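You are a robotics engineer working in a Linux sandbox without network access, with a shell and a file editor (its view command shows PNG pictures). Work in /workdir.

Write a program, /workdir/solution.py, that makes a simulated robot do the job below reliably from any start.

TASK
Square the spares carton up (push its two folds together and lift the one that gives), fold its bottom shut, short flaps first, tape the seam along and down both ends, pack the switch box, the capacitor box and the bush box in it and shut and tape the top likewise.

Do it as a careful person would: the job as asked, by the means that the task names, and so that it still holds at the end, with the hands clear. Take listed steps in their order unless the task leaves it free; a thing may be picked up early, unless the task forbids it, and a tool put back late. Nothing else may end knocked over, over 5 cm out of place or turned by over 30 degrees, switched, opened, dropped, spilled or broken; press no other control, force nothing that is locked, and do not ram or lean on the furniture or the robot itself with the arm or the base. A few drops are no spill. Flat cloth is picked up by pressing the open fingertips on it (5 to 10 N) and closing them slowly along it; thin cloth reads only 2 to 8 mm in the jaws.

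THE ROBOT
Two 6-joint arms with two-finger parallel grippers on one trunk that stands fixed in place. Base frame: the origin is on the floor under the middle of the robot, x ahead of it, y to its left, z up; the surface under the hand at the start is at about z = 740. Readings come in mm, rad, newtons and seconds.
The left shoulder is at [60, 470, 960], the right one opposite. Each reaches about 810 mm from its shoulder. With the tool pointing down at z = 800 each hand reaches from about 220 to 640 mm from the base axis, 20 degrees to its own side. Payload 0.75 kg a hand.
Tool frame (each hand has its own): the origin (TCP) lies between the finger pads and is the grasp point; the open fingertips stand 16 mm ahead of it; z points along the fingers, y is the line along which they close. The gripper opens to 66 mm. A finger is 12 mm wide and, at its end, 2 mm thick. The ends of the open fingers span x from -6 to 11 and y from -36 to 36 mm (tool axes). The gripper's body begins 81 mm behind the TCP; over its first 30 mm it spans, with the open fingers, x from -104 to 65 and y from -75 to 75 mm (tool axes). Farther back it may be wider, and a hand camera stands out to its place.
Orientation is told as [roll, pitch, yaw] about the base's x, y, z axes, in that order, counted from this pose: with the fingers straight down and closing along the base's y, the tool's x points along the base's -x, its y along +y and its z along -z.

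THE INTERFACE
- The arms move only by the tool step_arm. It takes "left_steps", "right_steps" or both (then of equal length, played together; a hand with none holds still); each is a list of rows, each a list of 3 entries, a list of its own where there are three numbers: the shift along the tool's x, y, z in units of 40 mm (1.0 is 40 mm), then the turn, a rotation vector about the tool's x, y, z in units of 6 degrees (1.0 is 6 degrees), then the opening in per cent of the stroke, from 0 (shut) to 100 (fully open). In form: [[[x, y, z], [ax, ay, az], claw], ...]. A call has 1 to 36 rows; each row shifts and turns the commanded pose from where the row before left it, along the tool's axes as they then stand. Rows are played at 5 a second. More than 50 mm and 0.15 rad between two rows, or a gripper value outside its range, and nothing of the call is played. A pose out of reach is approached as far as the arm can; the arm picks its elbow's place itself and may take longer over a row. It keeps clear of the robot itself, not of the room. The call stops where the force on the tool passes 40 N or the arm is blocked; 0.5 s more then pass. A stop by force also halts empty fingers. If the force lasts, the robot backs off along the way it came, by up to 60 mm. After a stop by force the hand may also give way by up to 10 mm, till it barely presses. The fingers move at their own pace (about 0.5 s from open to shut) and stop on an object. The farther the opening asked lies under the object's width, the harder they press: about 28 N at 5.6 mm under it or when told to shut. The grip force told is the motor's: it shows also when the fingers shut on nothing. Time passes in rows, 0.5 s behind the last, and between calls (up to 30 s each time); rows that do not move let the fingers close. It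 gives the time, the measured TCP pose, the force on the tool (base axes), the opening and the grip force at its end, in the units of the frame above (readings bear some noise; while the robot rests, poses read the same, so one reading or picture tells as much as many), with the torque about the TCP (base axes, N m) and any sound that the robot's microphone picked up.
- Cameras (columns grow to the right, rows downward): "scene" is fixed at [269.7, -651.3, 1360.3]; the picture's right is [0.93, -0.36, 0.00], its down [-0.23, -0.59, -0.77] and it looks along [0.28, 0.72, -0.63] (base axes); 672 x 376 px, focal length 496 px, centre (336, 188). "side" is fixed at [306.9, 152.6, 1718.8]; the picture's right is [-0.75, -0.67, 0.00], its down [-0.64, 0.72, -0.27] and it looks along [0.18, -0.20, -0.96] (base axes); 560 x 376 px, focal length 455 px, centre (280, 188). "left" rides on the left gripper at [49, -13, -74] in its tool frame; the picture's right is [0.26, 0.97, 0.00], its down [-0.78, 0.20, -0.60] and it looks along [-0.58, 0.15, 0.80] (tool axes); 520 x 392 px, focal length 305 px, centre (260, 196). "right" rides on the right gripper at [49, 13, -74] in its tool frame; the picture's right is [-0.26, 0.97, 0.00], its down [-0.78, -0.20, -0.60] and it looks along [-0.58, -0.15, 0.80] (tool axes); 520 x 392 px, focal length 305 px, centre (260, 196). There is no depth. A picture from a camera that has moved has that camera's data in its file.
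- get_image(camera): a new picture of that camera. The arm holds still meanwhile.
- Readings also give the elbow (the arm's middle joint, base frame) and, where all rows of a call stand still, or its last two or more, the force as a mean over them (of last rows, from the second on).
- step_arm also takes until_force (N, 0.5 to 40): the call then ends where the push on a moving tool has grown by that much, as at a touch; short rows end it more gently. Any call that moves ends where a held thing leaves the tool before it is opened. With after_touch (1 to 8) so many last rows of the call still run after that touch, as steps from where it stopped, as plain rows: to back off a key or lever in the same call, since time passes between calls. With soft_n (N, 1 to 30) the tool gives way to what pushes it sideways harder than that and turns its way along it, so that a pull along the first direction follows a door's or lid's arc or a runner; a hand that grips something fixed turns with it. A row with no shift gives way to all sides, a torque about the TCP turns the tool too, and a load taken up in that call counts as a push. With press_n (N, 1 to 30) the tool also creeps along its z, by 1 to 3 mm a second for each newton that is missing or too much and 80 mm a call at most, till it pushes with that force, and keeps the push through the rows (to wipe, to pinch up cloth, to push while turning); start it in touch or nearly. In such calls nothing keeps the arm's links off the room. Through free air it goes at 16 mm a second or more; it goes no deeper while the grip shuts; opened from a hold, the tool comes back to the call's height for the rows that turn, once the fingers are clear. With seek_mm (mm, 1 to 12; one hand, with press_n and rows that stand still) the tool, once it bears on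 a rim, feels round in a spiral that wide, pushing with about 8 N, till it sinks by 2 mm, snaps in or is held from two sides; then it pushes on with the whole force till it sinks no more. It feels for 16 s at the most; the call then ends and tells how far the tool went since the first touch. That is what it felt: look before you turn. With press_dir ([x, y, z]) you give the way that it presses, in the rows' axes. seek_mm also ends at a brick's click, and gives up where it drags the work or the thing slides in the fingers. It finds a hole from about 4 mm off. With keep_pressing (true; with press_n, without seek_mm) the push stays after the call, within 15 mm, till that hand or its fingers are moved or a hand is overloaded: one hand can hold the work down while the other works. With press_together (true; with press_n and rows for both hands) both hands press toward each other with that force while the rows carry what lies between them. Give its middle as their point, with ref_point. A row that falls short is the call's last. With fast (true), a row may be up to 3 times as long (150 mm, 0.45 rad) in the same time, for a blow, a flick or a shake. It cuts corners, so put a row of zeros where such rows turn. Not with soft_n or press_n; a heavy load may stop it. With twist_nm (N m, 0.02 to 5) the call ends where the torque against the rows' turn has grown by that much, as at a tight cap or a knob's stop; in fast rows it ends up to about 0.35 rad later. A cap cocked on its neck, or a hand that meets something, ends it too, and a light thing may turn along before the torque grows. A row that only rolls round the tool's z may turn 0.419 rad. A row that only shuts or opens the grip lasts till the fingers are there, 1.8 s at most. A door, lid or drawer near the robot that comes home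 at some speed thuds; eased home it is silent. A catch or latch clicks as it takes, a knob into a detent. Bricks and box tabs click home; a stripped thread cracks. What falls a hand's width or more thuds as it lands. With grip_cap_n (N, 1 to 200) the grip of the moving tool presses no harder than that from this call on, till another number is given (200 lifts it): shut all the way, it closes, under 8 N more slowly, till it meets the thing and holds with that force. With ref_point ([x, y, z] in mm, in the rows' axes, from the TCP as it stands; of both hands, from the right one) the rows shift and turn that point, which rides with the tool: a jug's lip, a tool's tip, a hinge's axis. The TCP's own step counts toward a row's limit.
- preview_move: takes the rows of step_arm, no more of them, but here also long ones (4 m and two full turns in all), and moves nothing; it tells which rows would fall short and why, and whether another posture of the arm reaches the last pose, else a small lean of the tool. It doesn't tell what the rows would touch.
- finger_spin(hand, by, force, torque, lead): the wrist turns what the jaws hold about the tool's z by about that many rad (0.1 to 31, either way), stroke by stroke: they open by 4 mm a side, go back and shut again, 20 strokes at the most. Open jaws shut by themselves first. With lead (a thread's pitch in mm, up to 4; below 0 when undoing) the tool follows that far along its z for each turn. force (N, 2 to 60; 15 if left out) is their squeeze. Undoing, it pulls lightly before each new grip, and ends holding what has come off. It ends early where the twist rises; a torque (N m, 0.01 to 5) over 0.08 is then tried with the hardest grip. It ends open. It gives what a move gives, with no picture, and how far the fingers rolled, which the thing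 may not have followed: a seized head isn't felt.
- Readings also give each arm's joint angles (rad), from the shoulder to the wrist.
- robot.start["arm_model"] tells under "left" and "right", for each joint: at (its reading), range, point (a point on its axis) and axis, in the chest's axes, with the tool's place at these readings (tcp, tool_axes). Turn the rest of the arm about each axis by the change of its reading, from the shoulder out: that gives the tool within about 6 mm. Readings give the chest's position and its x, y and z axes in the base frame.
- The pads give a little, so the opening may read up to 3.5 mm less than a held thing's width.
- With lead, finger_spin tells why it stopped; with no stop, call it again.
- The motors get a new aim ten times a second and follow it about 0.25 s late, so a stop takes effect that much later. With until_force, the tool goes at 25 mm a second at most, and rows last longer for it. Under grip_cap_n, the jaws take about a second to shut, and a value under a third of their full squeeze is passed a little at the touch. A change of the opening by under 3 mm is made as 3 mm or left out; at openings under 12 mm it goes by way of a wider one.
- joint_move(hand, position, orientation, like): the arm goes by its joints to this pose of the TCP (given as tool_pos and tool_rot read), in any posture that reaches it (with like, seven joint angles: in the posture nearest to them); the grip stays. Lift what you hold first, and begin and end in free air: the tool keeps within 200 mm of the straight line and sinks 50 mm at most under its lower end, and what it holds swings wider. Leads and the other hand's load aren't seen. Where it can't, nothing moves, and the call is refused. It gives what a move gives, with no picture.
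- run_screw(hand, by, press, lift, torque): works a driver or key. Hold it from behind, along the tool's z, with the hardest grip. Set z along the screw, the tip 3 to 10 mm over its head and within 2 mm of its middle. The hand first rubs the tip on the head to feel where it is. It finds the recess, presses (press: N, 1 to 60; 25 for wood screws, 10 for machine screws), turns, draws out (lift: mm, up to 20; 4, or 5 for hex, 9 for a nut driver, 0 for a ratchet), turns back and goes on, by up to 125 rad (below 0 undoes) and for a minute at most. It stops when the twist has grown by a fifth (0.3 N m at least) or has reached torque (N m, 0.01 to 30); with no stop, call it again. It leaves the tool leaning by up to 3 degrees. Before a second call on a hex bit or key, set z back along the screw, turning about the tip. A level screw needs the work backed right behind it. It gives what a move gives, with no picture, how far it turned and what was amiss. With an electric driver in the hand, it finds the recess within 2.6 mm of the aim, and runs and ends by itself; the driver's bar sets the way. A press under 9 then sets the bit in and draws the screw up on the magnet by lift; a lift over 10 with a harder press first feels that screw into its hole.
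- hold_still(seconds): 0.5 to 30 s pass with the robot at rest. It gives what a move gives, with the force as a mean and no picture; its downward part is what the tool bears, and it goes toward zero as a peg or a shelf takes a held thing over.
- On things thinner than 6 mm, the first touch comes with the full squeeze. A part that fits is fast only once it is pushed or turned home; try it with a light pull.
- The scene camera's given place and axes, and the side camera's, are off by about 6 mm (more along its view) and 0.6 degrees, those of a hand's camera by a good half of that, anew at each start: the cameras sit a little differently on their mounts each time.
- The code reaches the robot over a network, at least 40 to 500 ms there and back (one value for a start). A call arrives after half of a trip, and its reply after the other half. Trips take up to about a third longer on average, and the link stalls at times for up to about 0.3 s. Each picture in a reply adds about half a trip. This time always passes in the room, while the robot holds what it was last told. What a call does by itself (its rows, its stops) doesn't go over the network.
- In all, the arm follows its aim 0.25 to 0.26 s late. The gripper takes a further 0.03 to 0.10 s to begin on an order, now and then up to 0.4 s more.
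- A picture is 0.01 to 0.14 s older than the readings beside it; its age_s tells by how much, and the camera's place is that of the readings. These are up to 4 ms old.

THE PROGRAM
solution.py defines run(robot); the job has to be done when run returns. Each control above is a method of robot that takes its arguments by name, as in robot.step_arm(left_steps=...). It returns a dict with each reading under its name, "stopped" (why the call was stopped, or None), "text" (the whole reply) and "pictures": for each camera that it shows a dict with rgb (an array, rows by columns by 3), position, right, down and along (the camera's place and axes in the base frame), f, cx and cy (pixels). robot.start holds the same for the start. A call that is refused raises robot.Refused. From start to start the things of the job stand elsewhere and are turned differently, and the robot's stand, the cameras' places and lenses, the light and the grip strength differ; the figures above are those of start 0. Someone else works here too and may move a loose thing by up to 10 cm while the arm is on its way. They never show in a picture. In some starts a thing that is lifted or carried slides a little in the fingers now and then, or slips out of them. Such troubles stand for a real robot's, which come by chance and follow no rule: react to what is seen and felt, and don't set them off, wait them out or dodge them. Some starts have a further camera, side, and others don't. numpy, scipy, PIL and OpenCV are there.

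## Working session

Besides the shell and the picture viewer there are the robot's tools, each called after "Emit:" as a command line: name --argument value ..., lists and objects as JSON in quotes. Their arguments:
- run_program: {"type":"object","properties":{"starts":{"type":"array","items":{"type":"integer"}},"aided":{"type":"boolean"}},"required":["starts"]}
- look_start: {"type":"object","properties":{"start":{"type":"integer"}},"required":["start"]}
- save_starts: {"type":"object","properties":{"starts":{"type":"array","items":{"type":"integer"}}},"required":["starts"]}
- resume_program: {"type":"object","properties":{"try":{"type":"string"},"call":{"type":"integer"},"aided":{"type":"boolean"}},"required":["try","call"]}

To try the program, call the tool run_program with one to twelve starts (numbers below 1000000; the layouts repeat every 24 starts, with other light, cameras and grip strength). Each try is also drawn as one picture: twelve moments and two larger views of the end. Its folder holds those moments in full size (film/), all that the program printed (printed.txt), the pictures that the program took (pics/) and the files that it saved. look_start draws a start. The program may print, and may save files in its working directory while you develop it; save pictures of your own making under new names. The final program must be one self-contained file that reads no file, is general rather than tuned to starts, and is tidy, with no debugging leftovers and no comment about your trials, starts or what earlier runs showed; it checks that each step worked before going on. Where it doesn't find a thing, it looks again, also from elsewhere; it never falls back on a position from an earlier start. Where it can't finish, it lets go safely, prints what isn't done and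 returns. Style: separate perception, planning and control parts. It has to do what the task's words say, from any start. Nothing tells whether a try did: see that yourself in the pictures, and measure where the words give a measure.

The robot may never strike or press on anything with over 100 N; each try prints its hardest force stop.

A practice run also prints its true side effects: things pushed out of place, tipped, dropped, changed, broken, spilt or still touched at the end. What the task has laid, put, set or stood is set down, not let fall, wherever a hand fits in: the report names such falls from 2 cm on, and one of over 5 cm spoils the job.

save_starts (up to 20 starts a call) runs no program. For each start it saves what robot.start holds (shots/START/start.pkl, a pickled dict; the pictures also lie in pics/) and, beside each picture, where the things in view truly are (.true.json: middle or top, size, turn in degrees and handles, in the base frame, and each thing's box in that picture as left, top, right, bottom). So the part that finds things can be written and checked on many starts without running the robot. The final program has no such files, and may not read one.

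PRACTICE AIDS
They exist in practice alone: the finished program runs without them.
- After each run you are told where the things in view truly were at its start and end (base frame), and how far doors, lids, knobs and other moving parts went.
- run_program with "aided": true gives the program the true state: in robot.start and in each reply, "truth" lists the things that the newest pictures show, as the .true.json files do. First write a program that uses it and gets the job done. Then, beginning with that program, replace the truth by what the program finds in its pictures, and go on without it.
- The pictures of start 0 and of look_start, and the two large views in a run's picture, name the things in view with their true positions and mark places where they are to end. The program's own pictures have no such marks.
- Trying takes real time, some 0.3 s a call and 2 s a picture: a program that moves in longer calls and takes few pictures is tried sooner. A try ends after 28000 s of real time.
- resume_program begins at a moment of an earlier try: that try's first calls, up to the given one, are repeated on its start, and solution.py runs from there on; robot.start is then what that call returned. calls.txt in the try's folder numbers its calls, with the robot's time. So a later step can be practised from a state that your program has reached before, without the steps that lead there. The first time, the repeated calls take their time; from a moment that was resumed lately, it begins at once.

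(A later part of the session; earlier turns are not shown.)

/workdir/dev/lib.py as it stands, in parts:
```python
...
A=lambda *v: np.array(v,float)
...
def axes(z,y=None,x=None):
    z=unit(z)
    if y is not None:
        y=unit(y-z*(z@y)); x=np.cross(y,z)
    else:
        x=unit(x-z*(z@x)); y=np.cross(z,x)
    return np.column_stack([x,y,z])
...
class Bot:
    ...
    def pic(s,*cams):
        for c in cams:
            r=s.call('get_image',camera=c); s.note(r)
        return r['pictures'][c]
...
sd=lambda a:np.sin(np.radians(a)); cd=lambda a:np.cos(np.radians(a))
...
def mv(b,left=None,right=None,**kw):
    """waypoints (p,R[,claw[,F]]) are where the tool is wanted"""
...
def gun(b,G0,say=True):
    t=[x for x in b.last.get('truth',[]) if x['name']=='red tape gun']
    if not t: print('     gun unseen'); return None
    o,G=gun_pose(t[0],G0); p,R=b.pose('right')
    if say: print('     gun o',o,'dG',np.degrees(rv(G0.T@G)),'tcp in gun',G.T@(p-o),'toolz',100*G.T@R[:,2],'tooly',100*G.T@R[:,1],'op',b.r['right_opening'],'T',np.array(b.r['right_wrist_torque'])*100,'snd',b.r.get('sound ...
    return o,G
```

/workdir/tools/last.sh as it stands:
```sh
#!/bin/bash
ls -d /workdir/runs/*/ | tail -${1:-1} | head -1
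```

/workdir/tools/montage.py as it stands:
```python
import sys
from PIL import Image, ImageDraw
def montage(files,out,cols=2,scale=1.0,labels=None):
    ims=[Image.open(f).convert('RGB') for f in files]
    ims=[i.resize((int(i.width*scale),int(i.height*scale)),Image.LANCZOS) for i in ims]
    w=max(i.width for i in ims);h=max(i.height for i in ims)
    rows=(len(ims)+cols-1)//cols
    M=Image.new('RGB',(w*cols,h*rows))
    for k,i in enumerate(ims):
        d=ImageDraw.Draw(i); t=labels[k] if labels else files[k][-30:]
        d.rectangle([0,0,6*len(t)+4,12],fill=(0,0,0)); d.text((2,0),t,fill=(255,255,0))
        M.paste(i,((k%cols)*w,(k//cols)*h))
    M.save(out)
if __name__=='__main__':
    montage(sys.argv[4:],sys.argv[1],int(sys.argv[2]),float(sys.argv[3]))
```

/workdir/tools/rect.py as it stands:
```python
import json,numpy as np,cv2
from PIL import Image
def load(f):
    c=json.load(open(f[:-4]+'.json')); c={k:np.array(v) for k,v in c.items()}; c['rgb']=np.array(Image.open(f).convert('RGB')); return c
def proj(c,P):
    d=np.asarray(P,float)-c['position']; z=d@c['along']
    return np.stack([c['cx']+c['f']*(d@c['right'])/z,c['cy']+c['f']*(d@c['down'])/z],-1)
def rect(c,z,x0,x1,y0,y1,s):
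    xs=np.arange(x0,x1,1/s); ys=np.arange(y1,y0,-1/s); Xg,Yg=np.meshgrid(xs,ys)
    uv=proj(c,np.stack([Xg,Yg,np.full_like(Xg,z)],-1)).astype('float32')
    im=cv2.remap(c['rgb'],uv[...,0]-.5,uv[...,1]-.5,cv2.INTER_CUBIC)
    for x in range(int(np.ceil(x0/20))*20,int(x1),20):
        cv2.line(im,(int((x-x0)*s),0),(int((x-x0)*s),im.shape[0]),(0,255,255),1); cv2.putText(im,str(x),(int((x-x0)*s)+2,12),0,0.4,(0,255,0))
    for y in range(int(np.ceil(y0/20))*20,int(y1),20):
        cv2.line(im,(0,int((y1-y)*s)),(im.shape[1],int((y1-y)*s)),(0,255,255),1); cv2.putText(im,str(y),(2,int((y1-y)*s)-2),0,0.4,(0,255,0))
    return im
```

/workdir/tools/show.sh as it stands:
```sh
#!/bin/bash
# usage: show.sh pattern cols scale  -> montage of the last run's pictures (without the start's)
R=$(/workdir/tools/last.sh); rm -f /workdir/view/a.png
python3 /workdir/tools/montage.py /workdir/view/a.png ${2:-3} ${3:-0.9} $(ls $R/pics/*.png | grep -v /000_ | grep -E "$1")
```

```bash
cd /workdir; R=$(tools/last.sh); cat $R/log.txt | cut -c1-420; tools/show.sh "." 4 0.8
```

```text
#1 |l [430   4 903] e[0 4 3] F[-3  2  1] |r [ 415 -391  860] e[5 4 1] F[0 0 2] || [452, 30, 742] y-90 t0 w2.0 B[0 0 0 -] T[0 0 0 -]
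#2 |r [ 415 -390  790] e[5 4 1] F[0 0 1] || [452, 30, 742] y-90 t0 w2.0 B[0 0 0 -] T[0 0 0 -]
#3 |r [ 411 -392  758] e[ 1  3 -1] F[-2 -1  3] || [452, 30, 742] y-90 t0 w2.0 B[0 0 0 -] T[0 0 0 -]
#4 |r [ 411 -392  758] e[ 1  2 -1] F[-3 -1  2] || [452, 30, 742] y-90 t0 w2.0 B[0 0 0 -] T[0 0 0 -]
     gun o [ 613.4 -423.2  769.4] dG [ 0.  -0.2 -0.7] tcp in gun [-202.6   28.4  -11. ] toolz [ 55.5   1.3 -83.2] tooly [ -2.1 100.    0.2] op 21.8 T [-4.  4.  4.] snd None
t: 7.8
left_tool_pos: [430.0, 2.2, 902.9]
left_tool_rot: [-0.002, -0.866, -1.368]
left_contact_force: [-2.6, 0.5, 1.1]
left_mean force: [-2.21, 2.01, 0.82]
left_wrist_torque: [0.03, -0.01, 0.08]
left_opening: 66.0
left_grasp_force: 0.0
left_joint angles: [0.752, 0.55, 0.0, 1.553, 1.066, 0.527, -1.435]
left_elbow: [211.1, 328.1, 1185.1]
right_tool_pos: [411.2, -392.3, 757.8]
right_tool_rot: [0.003, -0.592, 0.007]
right_contact_force: [-2.7, -0.9, 2.2]
right_mean force: [-1.67, -0.62, 2.24]
right_wrist_torque: [-0.04, 0.04, 0.04]
right_opening: 21.8
right_grasp_force: 32.5
right_joint angles: [0.307, 0.401, 0.0, 2.471, -2.642, 0.342, 2.918]
right_elbow: [224.0, -418.0, 1212.9]
right joints allow a turn about the tool's z of: [0.175, -5.934]
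chest position: [-0.1, 0.0, 959.9]
chest axes: [[1.0, 0.0, 0.0], [0.0, 1.0, 0.0], [0.0, 0.0, 1.0]]
#6 |r [ 370 -396  758] e[ 5 -2 -4] F[ 4  0 -4] || [452, 30, 742] y-90 t0 w2.0 B[0 0 0 -] T[0 0 0 -]
     gun o [ 572.4 -426.2  769.4] dG [ 0.  -0.2 -0.7] tcp in gun [-202.5   27.4  -10.8] toolz [ 55.5   0.5 -83.2] tooly [ -1.3 100.   -0.2] op 21.8 T [-13.  12.  -2.] snd None
#7 |r [ 362 -397  819] e[ -3  -2 -10] F[ 2  1 -7] || [452, 30, 742] y-90 t0 w2.0 B[0 0 0 -] T[0 0 0 -]
     gun o [ 562.3 -432.   819.6] dG [-0.5  2.8 -0.6] tcp in gun [-200.4   33.2   -9.9] toolz [ 57.5   1.3 -81.8] tooly [ -1.7 100.    0.4] op 21.6 T [-4. 40. -5.] snd None
#11 |r [ 499 -272 1006] e[-1 -2 -8] F[-3 -1 -5] || [452, 30, 742] y-90 t0 w2.0 B[0 0 0 -] T[0 0 0 -0]
     gun o [ 506.7 -278.2  808.4] dG [-2.  -0.5 -2.3] tcp in gun [-194.9   36.3   -3.1] toolz [ 56.3   3.6 -82.6] tooly [-3.3 99.9  2.1] op 21.6 T [-21.  -8.   4.] snd None
#15 |r [ 500 -271  953] e[ 0 -1 -4] F[-1 -1  6] || [452, 30, 742] y-90 t0 w2.0 B[0 0 0 -] T[0 0 0 -0]
     gun o [ 506.7 -279.5  756.5] dG [-1.6 -1.7 -2.3] tcp in gun [-193.4   36.7   -2.2] toolz [ 53.7   2.9 -84.3] tooly [-3.4 99.9  1.3] op 21.6 T [-10.  26.   3.] snd None
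#18 |r [ 474 -273  952] e[ 5 -3 -5] F[3 0 6] || [452, 30, 742] y-90 t0 w2.0 B[0 0 0 -] T[0 0 0 -0]
     gun o [ 489.2 -284.4  755.9] dG [-3.7 -2.1  0.1] tcp in gun [-193.1   37.3   -2.3] toolz [ 53.1   4.8 -84.6] tooly [ 0.  99.8  5.6] op 21.6 T [ -2. -15.   0.] snd None
#19 |r [ 442 -271  948] e[ 2 -1 -9] F[5 0 2] || [452, 30, 742] y-90 t0 w2.0 B[0 0 0 -] T[0 0 0 -0]
     gun o [ 450.2 -283.3  753.4] dG [-2.5 -2.4 -1.8] tcp in gun [-191.7   37.    -2.4] toolz [ 52.7   3.6 -84.9] tooly [-2.  99.9  3. ] op 21.6 T [ 0. -6.  4.] snd None
#20 |r [ 414 -273  948] e[ 4 -3 -9] F[3 0 3] || [452, 30, 742] y-90 t0 w2.0 B[0 0 0 -] T[0 0 0 -0]
     gun o [ 423.8 -288.4  753.4] dG [-4.9 -2.9 -1.3] tcp in gun [-191.9   37.    -2.7] toolz [ 52.5   6.8 -84.8] tooly [-0.9 99.7  7.4] op 21.6 T [ 4. -7.  5.] snd None
#21 |r [ 382 -273  948] e[ 2 -3 -9] F[4 0 1] || [452, 30, 742] y-90 t0 w2.0 B[0 0 0 -] T[0 0 0 -0]
     gun o [ 392.6 -289.1  753.4] dG [-3.5 -3.2 -1.3] tcp in gun [-191.7   36.5   -2.8] toolz [ 52.    4.3 -85.3] tooly [-0.5 99.9  4.7] op 21.6 T [2. 2. 2.] snd None
t: 33.1
left_tool_pos: [430.1, 0.9, 902.3]
left_tool_rot: [-0.002, -0.867, -1.372]
left_contact_force: [-0.7, 0.8, 1.6]
left_wrist_torque: [0.01, -0.01, -0.02]
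left_opening: 66.0
left_grasp_force: 0.1
left_joint angles: [0.754, 0.553, 0.0, 1.548, 1.068, 0.529, -1.435]
left_elbow: [212.1, 327.2, 1184.1]
right_tool_pos: [382.2, -273.2, 947.7]
right_tool_rot: [0.414, 0.922, -1.22]
right_contact_force: [3.8, 0.1, 0.7]
right_wrist_torque: [0.02, 0.02, 0.02]
right_opening: 21.6
right_grasp_force: 32.8
right_joint angles: [0.108, 0.049, 0.0, 2.246, 1.246, 1.016, 0.723]
right_elbow: [133.0, -462.0, 1257.0]
right joints allow a turn about the tool's z of: [2.269, -3.665]
chest position: [-0.1, 0.0, 959.9]
chest axes: [[1.0, 0.0, 0.0], [0.0, 1.0, 0.0], [0.0, 0.0, 1.0]]
```

View /workdir/view/a.png

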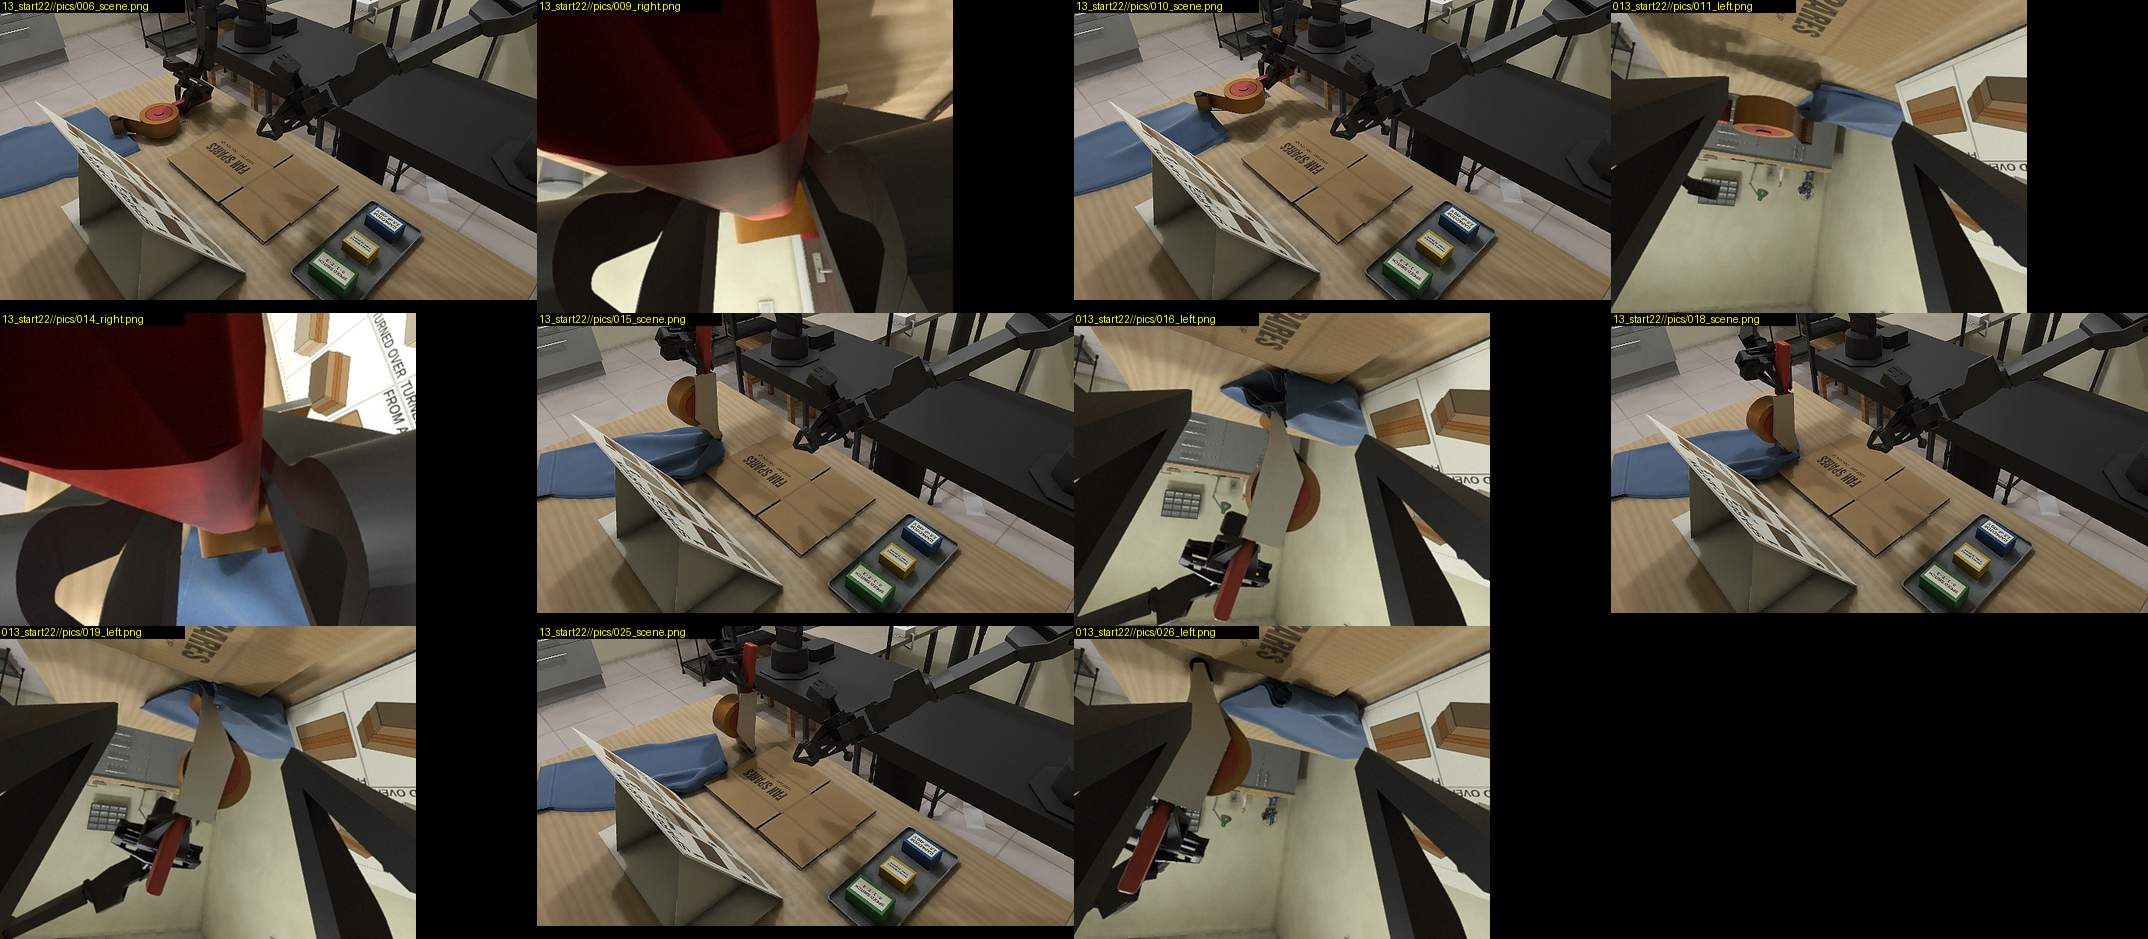

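```bash
cd /workdir; R=$(tools/last.sh); python3 - <<EOF
from PIL import Image
R="$R/pics/"
L=[('006_scene',(90,110,230,200)),('010_scene',(110,80,250,170)),('011_left',(200,80,340,170)),('016_left',(180,60,320,150)),('025_scene',(200,110,340,200)),('026_left',(100,20,310,155))]
W=Image.new('RGB',(2100,900))
for i,(n,b) in enumerate(L): W.paste(Image.open(R+n+'.png').crop(b).resize((700,450),Image.BICUBIC),(i%3*700,i//3*450))
W.save('view/a.png')
EOF
```

```text
(no output)
```

View /workdir/view/a.png

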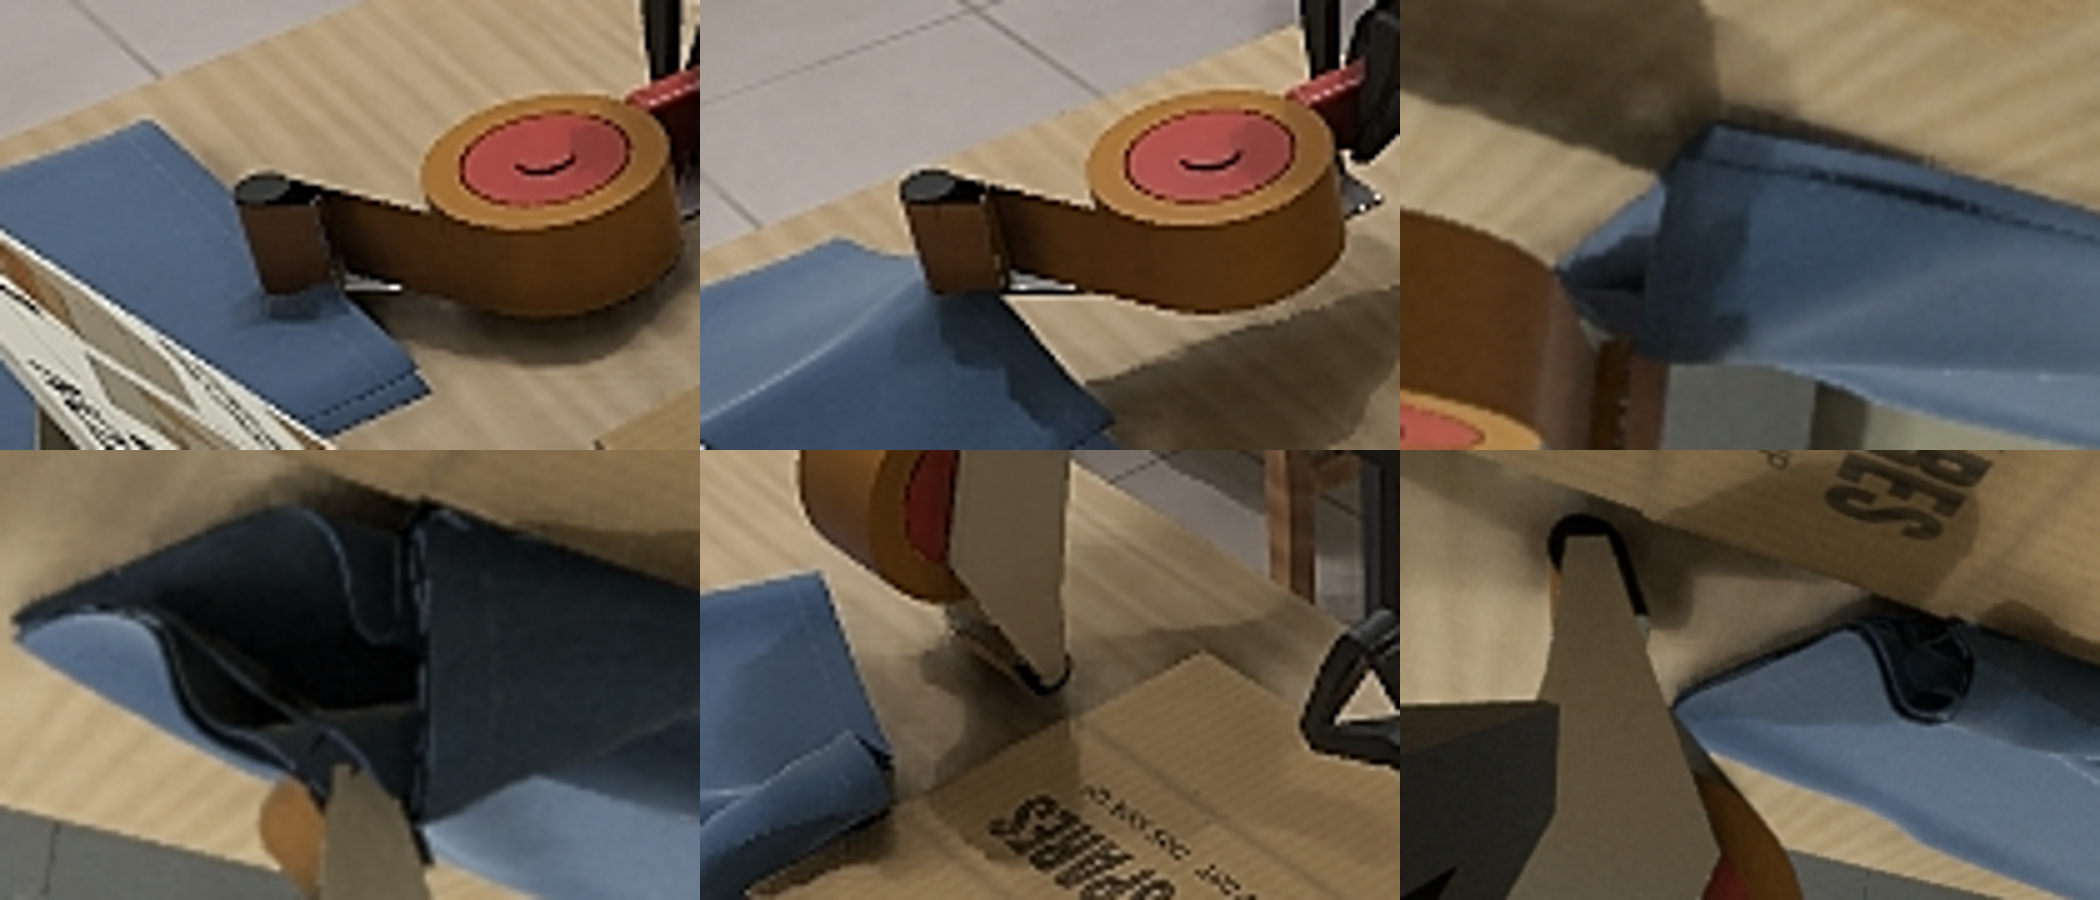

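```bash
cd /workdir; cat > solution.py <<'EOF'
import sys; sys.path.insert(0,'/workdir/dev')
from lib import *
def run(robot):
    b=Bot(robot,'/workdir/runs/013_start22/st/23.pkl'); b.want=dict(b.cmd)
    beta=54
    Tg=axes(A(cd(beta),0,-sd(beta)),y=Y); tg=A(-192,36,-2)   # tool in gun frame
    def tool(o,G,claw=None,F=(0,0,0)): return (o+G@tg,G@Tg,claw,F)
    use=lambda phi:np.column_stack([A(sd(phi),0,-cd(phi)),A(cd(phi),0,sd(phi)),-Y])
    G=use(15)
    RL=axes(A(0.1,-0.75,-0.45),x=A(0,0,-1))
    b.mv(right=[tool(A(400,-280,810),G),tool(A(550,-150,810),G)],left=(A(440,60,860),RL,100),hold=1)
    b.pic('scene','left');gun(b,G)
    b.mv(right=tool(A(550,-150,764),G,F=(0,0,-12)),hold=3,mm=10); gun(b,G);b.pic('scene','left')
    for x in (520,490,460,430):
        b.mv(right=tool(A(x,-150,764),G,F=(0,0,-12)),hold=1,mm=6); gun(b,G)
    b.pic('scene','left')
    b.mv(right=tool(A(420,-150,810),G),hold=1,mm=6); gun(b,G)
    b.pic('scene','left')
EOF
python3 - <<'EOF'
import sys; sys.path.insert(0,'/workdir/tools')
from rect import *
W=Image.new('RGB',(6*330,4*270))
for s in range(24):
    d=json.load(open(f'/workdir/shots/{s}/pics/000_side.true.json'))
    g=[t for t in d if t['name']=='red tape gun']
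    if not g: g=[t for t in json.load(open(f'/workdir/shots/{s}/pics/000_scene.true.json')) if t['name']=='red tape gun']
    if not g: continue
    g=g[0]; a=np.radians(g['yaw']); o=np.array(g['centre'][:2])+np.array([[np.cos(a),-np.sin(a)],[np.sin(a),np.cos(a)]])@[141,-50.5]
    best=None
    c=load(f'/workdir/shots/{s}/pics/000_side.png')
    xs=np.arange(-110,110,1/1.5)+o[0]; ys=o[1]-np.arange(-90,90,1/1.5); Xg,Yg=np.meshgrid(xs,ys)
    uv=proj(c,np.stack([Xg,Yg,np.full_like(Xg,745)],-1)).astype('float32')
    im=cv2.remap(c['rgb'],uv[...,0]-.5,uv[...,1]-.5,cv2.INTER_CUBIC)
    cv2.circle(im,(165,135),18,(0,255,0),1); cv2.putText(im,f"{s} {o.round()} t{g['tilt']} {g['foot_top_z']}",(2,14),0,0.45,(255,255,0))
    W.paste(Image.fromarray(im),(s%6*330,s//6*270))
W.save('/workdir/view/b.png')
EOF
```

```text
Traceback (most recent call last):
  File "<stdin>", line 6, in <module>
TypeError: string indices must be integers, not 'str'
```

Emit:
resume_program --try "013_start22" --call 23 --aided true

```text
start 22: the program ran to its end; ended at 54 s after 15 calls; force stops 0; side effects: work shorts was pushed out of place; tape gun is still touched; picture: runs/014_start22/film.png
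truly, at the start (base frame, mm): spares carton middle [452.0, 30.0, 742.0], turned -90.0 degrees; switch box middle [537.0, 285.0, 762.0], turned -87.0 degrees; spares carton inside top [410.0, 30.0, 818.0], turned -90.0 degrees; capacitor box middle [367.0, 285.0, 761.0], turned -93.0 degrees; bush box middle [452.0, 285.0, 759.0], turned -90.0 degrees; spares tray middle [452.0, 285.0, 746.0], turned -90.0 degrees; spares carton back bottom flap middle [366.0, -120.0, 751.0], turned to 0.0 degrees (shut 90.0, open 0.0); spares carton front bottom flap middle [366.0, 30.0, 742.0], turned to 0.0 degrees (shut 90.0, open 0.0); spares carton left bottom flap middle [370.0, 65.0, 748.0], turned to 0.0 degrees (shut 90.0, open 0.0); spares carton back wall middle [452.0, -120.0, 751.0], turned to 178.0 degrees (shut 90.0, open 0.0); spares carton left wall middle [452.0, 65.0, 748.0], turned to 2.0 degrees (shut 90.0, open 0.0); spares carton back top flap middle [539.0, -120.0, 751.0], turned to 0.0 degrees (shut 90.0, open 0.0); spares carton front top flap middle [539.0, 30.0, 742.0], turned to 0.0 degrees (shut 90.0, open 0.0); spares carton left top flap middle [535.0, 65.0, 748.0], turned to 0.0 degrees (shut 90.0, open 0.0); leaflet middle [742.0, -45.0, 873.0], turned -90.0 degrees; red tape gun middle [472.0, -375.0, 769.0], turned 0.0 degrees
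truly, at the end (base frame, mm): spares carton middle [464.0, 38.0, 742.0], turned -98.0 degrees; switch box middle [537.0, 285.0, 762.0], turned -87.0 degrees; spares carton inside top [422.0, 44.0, 818.0], turned -98.0 degrees; capacitor box middle [367.0, 285.0, 761.0], turned -93.0 degrees; bush box middle [452.0, 285.0, 759.0], turned -90.0 degrees; red tape gun middle [430.0, -174.0, 950.0], turned -64.0 degrees; spares carton left wall middle [469.0, 73.0, 748.0], turned to 2.0 degrees (shut 90.0, open 0.0); spares carton left bottom flap middle [387.0, 85.0, 748.0], turned to 0.0 degrees (shut 90.0, open 0.0); spares carton front bottom flap middle [378.0, 51.0, 742.0], turned to 0.0 degrees (shut 90.0, open 0.0); spares carton left top flap middle [551.0, 61.0, 748.0], turned to 0.0 degrees (shut 90.0, open 0.0); spares carton front top flap middle [549.0, 26.0, 742.0], turned to 0.1 degrees (shut 90.0, open 0.0); spares carton back wall middle [442.0, -110.0, 751.0], turned to 178.0 degrees (shut 90.0, open 0.0); spares carton back bottom flap middle [357.0, -98.0, 751.0], turned to 0.0 degrees (shut 90.0, open 0.0); spares carton back top flap middle [528.0, -122.0, 751.0], turned to -0.7 degrees (shut 90.0, open 0.0); spares tray middle [452.0, 285.0, 746.0], turned -90.0 degrees; leaflet middle [742.0, -45.0, 873.0], turned -90.0 degrees
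truly, parts that move: spares carton back bottom flap turns from 90 (shut) to 0 (open) degrees: 0 at the start, 0 to 0 on the way, 0 at the end; spares carton front bottom flap turns from 90 (shut) to 0 (open) degrees: 0 at the start, 0 to 0 on the way, 0 at the end; spares carton left bottom flap turns from 90 (shut) to 0 (open) degrees: 0 at the start, 0 to 0 on the way, 0 at the end; spares carton back wall turns from 90 (shut) to 0 (open) degrees: 178 at the start, 178 to 178 on the way, 178 at the end; spares carton left wall turns from 90 (shut) to 0 (open) degrees: 2 at the start, 2 to 2 on the way, 2 at the end; spares carton back top flap turns from 90 (shut) to 0 (open) degrees: 0 at the start, -0.7 to 0.4 on the way, -0.7 at the end; spares carton front top flap turns from 90 (shut) to 0 (open) degrees: 0 at the start, 0 to 0.1 on the way, 0.1 at the end; spares carton left top flap turns from 90 (shut) to 0 (open) degrees: 0 at the start, 0 to 0 on the way, 0 at the end
```

```bash
cd /workdir; R=$(tools/last.sh); cat $R/log.txt | cut -c1-320; tools/show.sh "." 4 0.8
```

```text
#24 |l [442  59 866] e[ 2 -1  6] F[0 0 2] |r [ 533 -151 1000] e[-2 -3 -5] F[-5 -2 -4] || [452, 30, 742] y-90 t0 w2.0 B[0 0 0 -] T[0 0 0 -0]
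     gun o [ 546.3 -174.5  802.7] dG [-1.1 -5.9 -0.5] tcp in gun [-195.4   36.8   -3.1] toolz [ 50.7   0.6 -86.2] tooly [  0.1 100.    0.8] op 21.6 T [10. 12. -3.] snd None
#27 |r [ 535 -146  958] e[0 2 0] F[ 0  1 11] || [452, 30, 745] y-90 t2 w2.0 B[0 0 0 -] T[0 0 0 -0]
     gun o [ 546.2 -176.   763.4] dG [-3.1 -7.5 -0.7] tcp in gun [-193.9   37.9   -2.4] toolz [ 47.9   3.6 -87.7] tooly [-1.3 99.9  3.4] op 21.6 T [-15.  13.   6.] snd None
#30 |r [ 506 -154  933] e[  1  -6 -26] F[6 1 1] || [452, 30, 746] y-90 t2 w2.0 B[0 0 0 -] T[0 -0 0 -0]
     gun o [ 514.4 -249.8  765.5] dG [ -5.7 -28.5  -0.9] tcp in gun [-189.1   37.4   -2.1] toolz [ 16.3   6.  -98.5] tooly [ 1.7 99.8  6.4] op 21.6 T [-22. -18.  17.] snd None
#31 |r [ 475 -155  928] e[  0  -7 -31] F[ 5  2 -2] || [462, 36, 746] y-97 t2 w2.0 B[0 0 0 -] T[0 -1 0 -0]
     gun o [ 481.9 -250.7  761.6] dG [ -5.5 -28.5  -1.4] tcp in gun [-188.4   37.    -2.6] toolz [ 17.    5.3 -98.4] tooly [ 2.  99.8  5.7] op 21.6 T [ 2. -6. 15.] snd None
#32 |r [ 444 -155  926] e[ -2  -7 -33] F[ 5  1 -6] || [464, 38, 742] y-98 t0 w2.0 B[0 0 0 -] T[0 -1 0 -0]
     gun o [ 448.2 -253.   761.2] dG [ -6.4 -29.3  -2.3] tcp in gun [-187.9   36.8   -2.4] toolz [ 15.8   6.4 -98.5] tooly [ 2.1 99.7  6.8] op 21.6 T [ 8. 18.  3.] snd None
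#33 |r [ 413 -154  928] e[ -2  -6 -31] F[ 4  2 -5] || [464, 38, 742] y-98 t0 w2.0 B[0 0 0 -] T[0 -1 0 -0]
     gun o [ 417.8 -249.9  761.9] dG [ -6.6 -28.2  -2.1] tcp in gun [-188.    37.6   -2.9] toolz [ 17.6   6.6 -98.2] tooly [ 2.2 99.7  7.1] op 21.6 T [12. 21.  7.] snd None
#36 |r [ 406 -151  987] e[  1  -3 -18] F[ 0 -1 -7] || [464, 38, 742] y-98 t0 w2.0 B[0 0 0 -] T[0 -1 0 -0]
     gun o [ 410.6 -241.7  816.2] dG [ -3.7 -26.9  -1.6] tcp in gun [-189.4   37.2   -2.8] toolz [ 17.3   4.4 -98.4] tooly [ 0.9 99.9  4.6] op 21.6 T [14. 12.  1.] snd None
```

View /workdir/view/a.png

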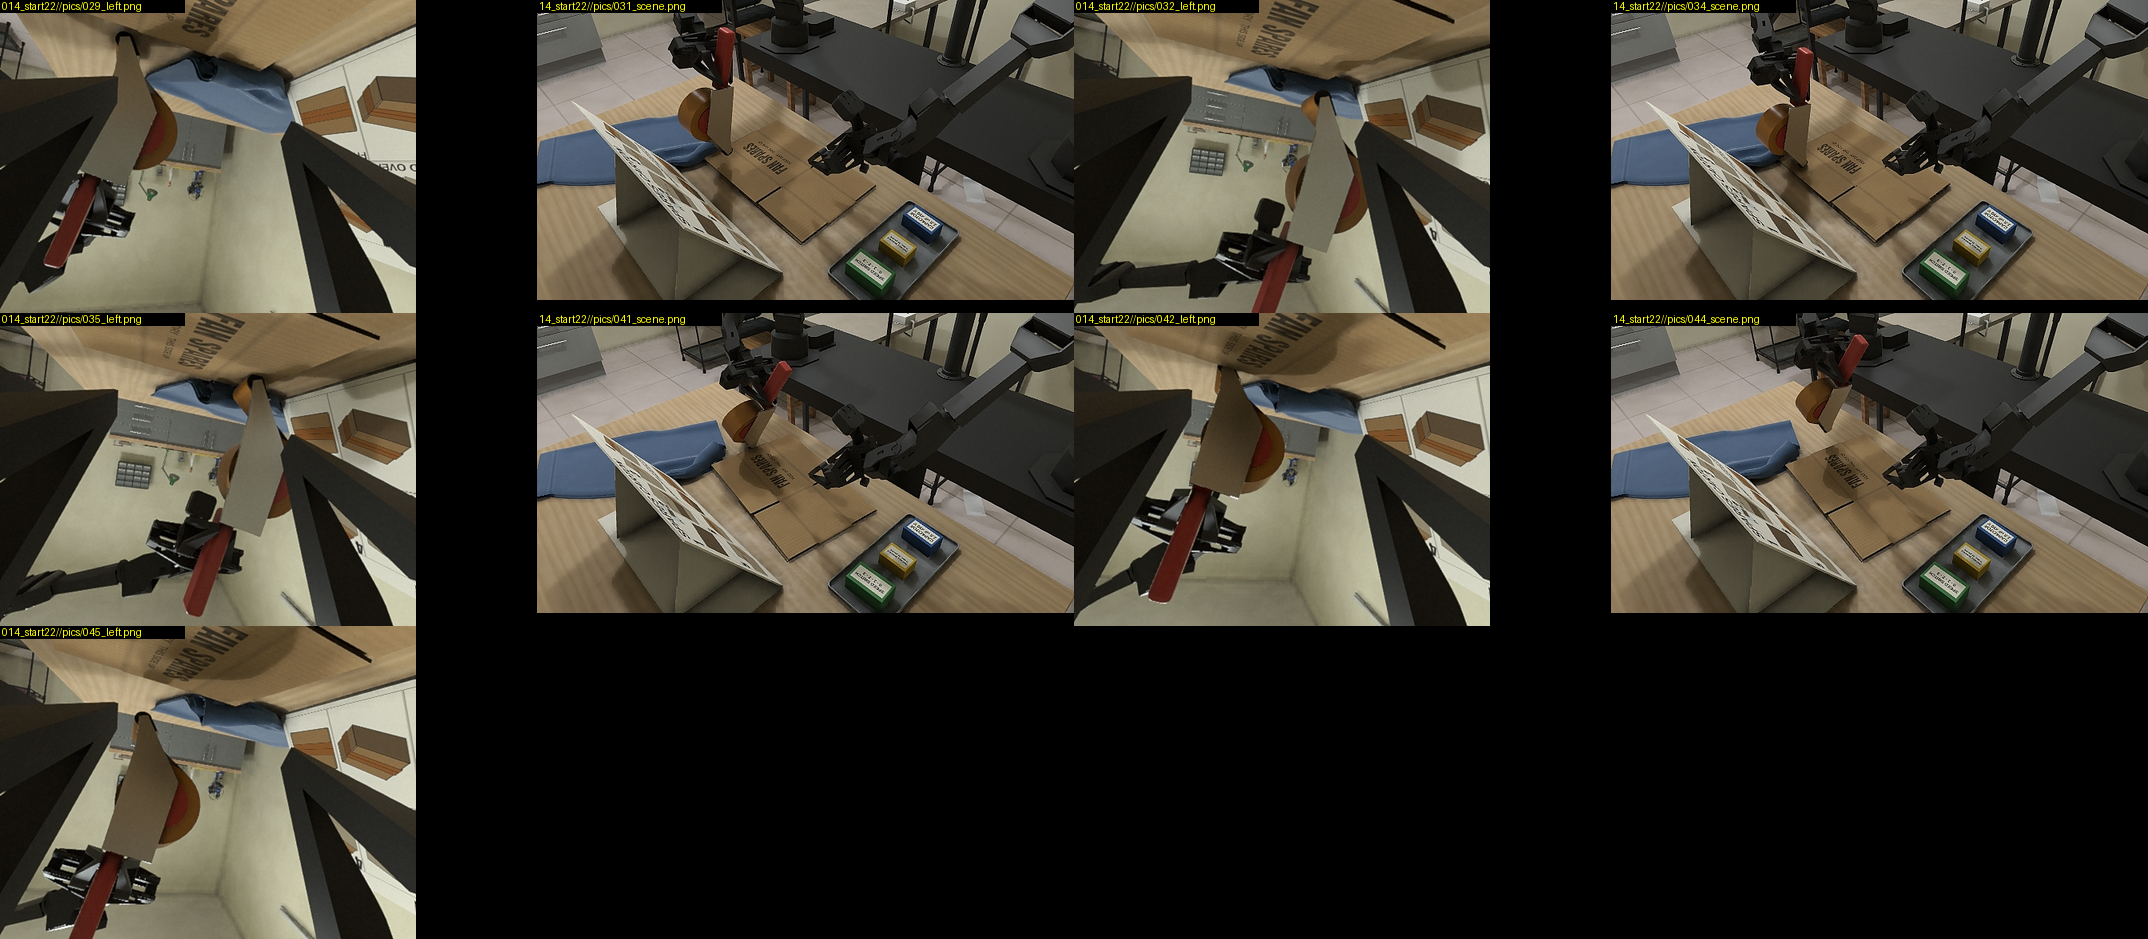

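View /workdir/view/b.png

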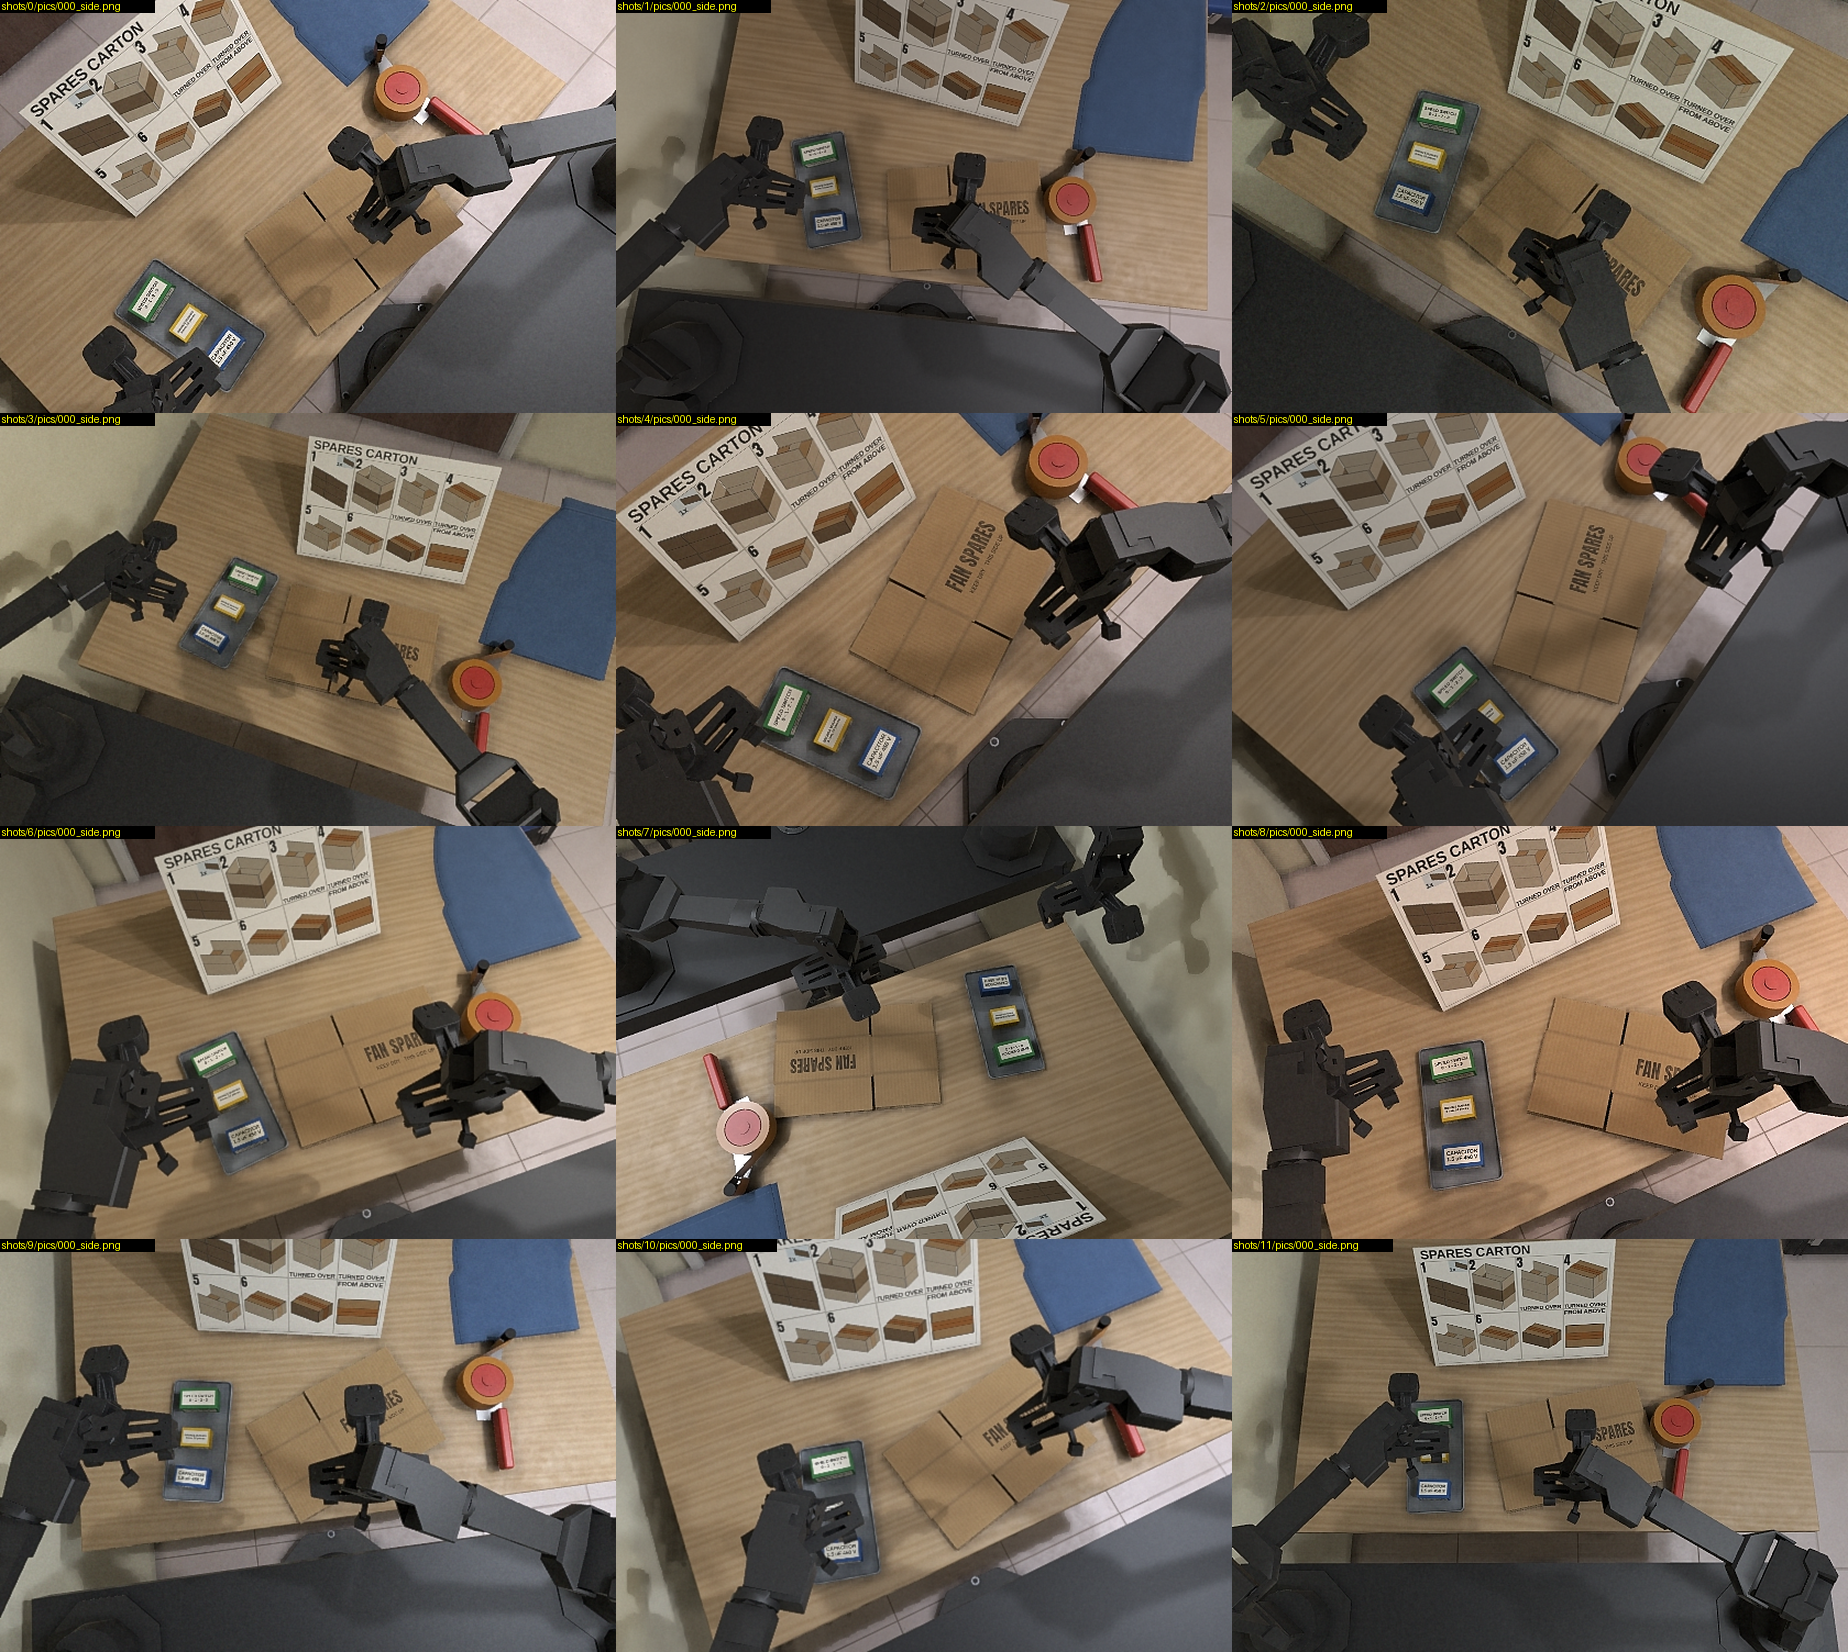

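```bash
cd /workdir; cat > solution.py <<'EOF'
import sys; sys.path.insert(0,'/workdir/dev')
from lib import *
def run(robot):
    b=Bot(robot,'/workdir/runs/013_start22/st/23.pkl'); b.want=dict(b.cmd)
    beta=54
    H=dict(T=axes(A(cd(beta),0,-sd(beta)),y=Y),t=A(-192,36,-2))   # tool in gun frame
    def tool(o,G,claw=None,F=(0,0,0)): return (o+G@H['t'],G@H['T'],claw,F)
    def cal(G):
        o,G1=gun(b,G); p,R=b.want['right']; H['t']=G1.T@(p-o); H['T']=G1.T@R
    use=lambda phi:np.column_stack([A(sd(phi),0,-cd(phi)),A(cd(phi),0,sd(phi)),-Y])
    G=use(5)
    RL=axes(A(0.1,-0.65,-0.6),x=A(0,0,-1))
    b.mv(right=[tool(A(400,-280,810),G),tool(A(550,-120,790),G)],left=(A(460,20,840),RL,100),hold=1)
    b.pic('scene');cal(G)
    b.mv(right=tool(A(550,-120,775),G),hold=1); cal(G)
    b.mv(right=tool(A(550,-120,764),G,F=(0,0,-12)),hold=3,mm=10); gun(b,G);b.pic('left')
    for x in (520,490,460,430):
        b.mv(right=tool(A(x,-120,764),G,F=(0,0,-12)),hold=1,mm=6); gun(b,G)
    b.pic('scene','left')
    b.mv(right=tool(A(420,-120,810),G),hold=1,mm=6); gun(b,G)
    b.pic('scene','left')
EOF
```

```text
(no output)
```

Emit:
resume_program --try "013_start22" --call 23 --aided true

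```text
start 22: the program ran to its end; ended at 54 s after 14 calls; force stops 0; side effects: work shorts was pushed out of place; tape gun is still touched; picture: runs/015_start22/film.png
truly, at the start (base frame, mm): spares carton middle [452.0, 30.0, 742.0], turned -90.0 degrees; switch box middle [537.0, 285.0, 762.0], turned -87.0 degrees; spares carton inside top [410.0, 30.0, 818.0], turned -90.0 degrees; capacitor box middle [367.0, 285.0, 761.0], turned -93.0 degrees; bush box middle [452.0, 285.0, 759.0], turned -90.0 degrees; spares tray middle [452.0, 285.0, 746.0], turned -90.0 degrees; spares carton back bottom flap middle [366.0, -120.0, 751.0], turned to 0.0 degrees (shut 90.0, open 0.0); spares carton front bottom flap middle [366.0, 30.0, 742.0], turned to 0.0 degrees (shut 90.0, open 0.0); spares carton left bottom flap middle [370.0, 65.0, 748.0], turned to 0.0 degrees (shut 90.0, open 0.0); spares carton back wall middle [452.0, -120.0, 751.0], turned to 178.0 degrees (shut 90.0, open 0.0); spares carton left wall middle [452.0, 65.0, 748.0], turned to 2.0 degrees (shut 90.0, open 0.0); spares carton back top flap middle [539.0, -120.0, 751.0], turned to 0.0 degrees (shut 90.0, open 0.0); spares carton front top flap middle [539.0, 30.0, 742.0], turned to 0.0 degrees (shut 90.0, open 0.0); spares carton left top flap middle [535.0, 65.0, 748.0], turned to 0.0 degrees (shut 90.0, open 0.0); leaflet middle [742.0, -45.0, 873.0], turned -90.0 degrees; red tape gun middle [472.0, -375.0, 769.0], turned 0.0 degrees
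truly, at the end (base frame, mm): spares carton middle [452.0, 30.0, 742.0], turned -90.0 degrees; switch box middle [537.0, 285.0, 762.0], turned -87.0 degrees; spares carton inside top [410.0, 30.0, 818.0], turned -90.0 degrees; capacitor box middle [367.0, 285.0, 761.0], turned -93.0 degrees; bush box middle [452.0, 285.0, 759.0], turned -90.0 degrees; red tape gun middle [460.0, -126.0, 951.0], turned -5.0 degrees; spares carton left wall middle [452.0, 66.0, 748.0], turned to 2.0 degrees (shut 90.0, open 0.0); spares carton front top flap middle [538.0, 31.0, 742.0], turned to 0.0 degrees (shut 90.0, open 0.0); spares carton left top flap middle [534.0, 66.0, 748.0], turned to 0.0 degrees (shut 90.0, open 0.0); spares carton front bottom flap middle [366.0, 30.0, 742.0], turned to -0.0 degrees (shut 90.0, open 0.0); spares carton left bottom flap middle [369.0, 65.0, 748.0], turned to 0.0 degrees (shut 90.0, open 0.0); spares carton back wall middle [453.0, -119.0, 751.0], turned to 178.0 degrees (shut 90.0, open 0.0); spares carton back top flap middle [539.0, -119.0, 751.0], turned to -0.7 degrees (shut 90.0, open 0.0); spares carton back bottom flap middle [366.0, -120.0, 751.0], turned to 0.0 degrees (shut 90.0, open 0.0); spares tray middle [452.0, 285.0, 746.0], turned -90.0 degrees; leaflet middle [742.0, -45.0, 873.0], turned -90.0 degrees
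truly, parts that move: spares carton back bottom flap turns from 90 (shut) to 0 (open) degrees: 0 at the start, 0 to 0 on the way, 0 at the end; spares carton front bottom flap turns from 90 (shut) to 0 (open) degrees: 0 at the start, 0 to 0 on the way, -0 at the end; spares carton left bottom flap turns from 90 (shut) to 0 (open) degrees: 0 at the start, 0 to 0 on the way, 0 at the end; spares carton back wall turns from 90 (shut) to 0 (open) degrees: 178 at the start, 178 to 178 on the way, 178 at the end; spares carton left wall turns from 90 (shut) to 0 (open) degrees: 2 at the start, 2 to 2 on the way, 2 at the end; spares carton back top flap turns from 90 (shut) to 0 (open) degrees: 0 at the start, -0.7 to 0.5 on the way, -0.7 at the end; spares carton front top flap turns from 90 (shut) to 0 (open) degrees: 0 at the start, 0 to 0 on the way, 0 at the end; spares carton left top flap turns from 90 (shut) to 0 (open) degrees: 0 at the start, 0 to 0 on the way, 0 at the end
```

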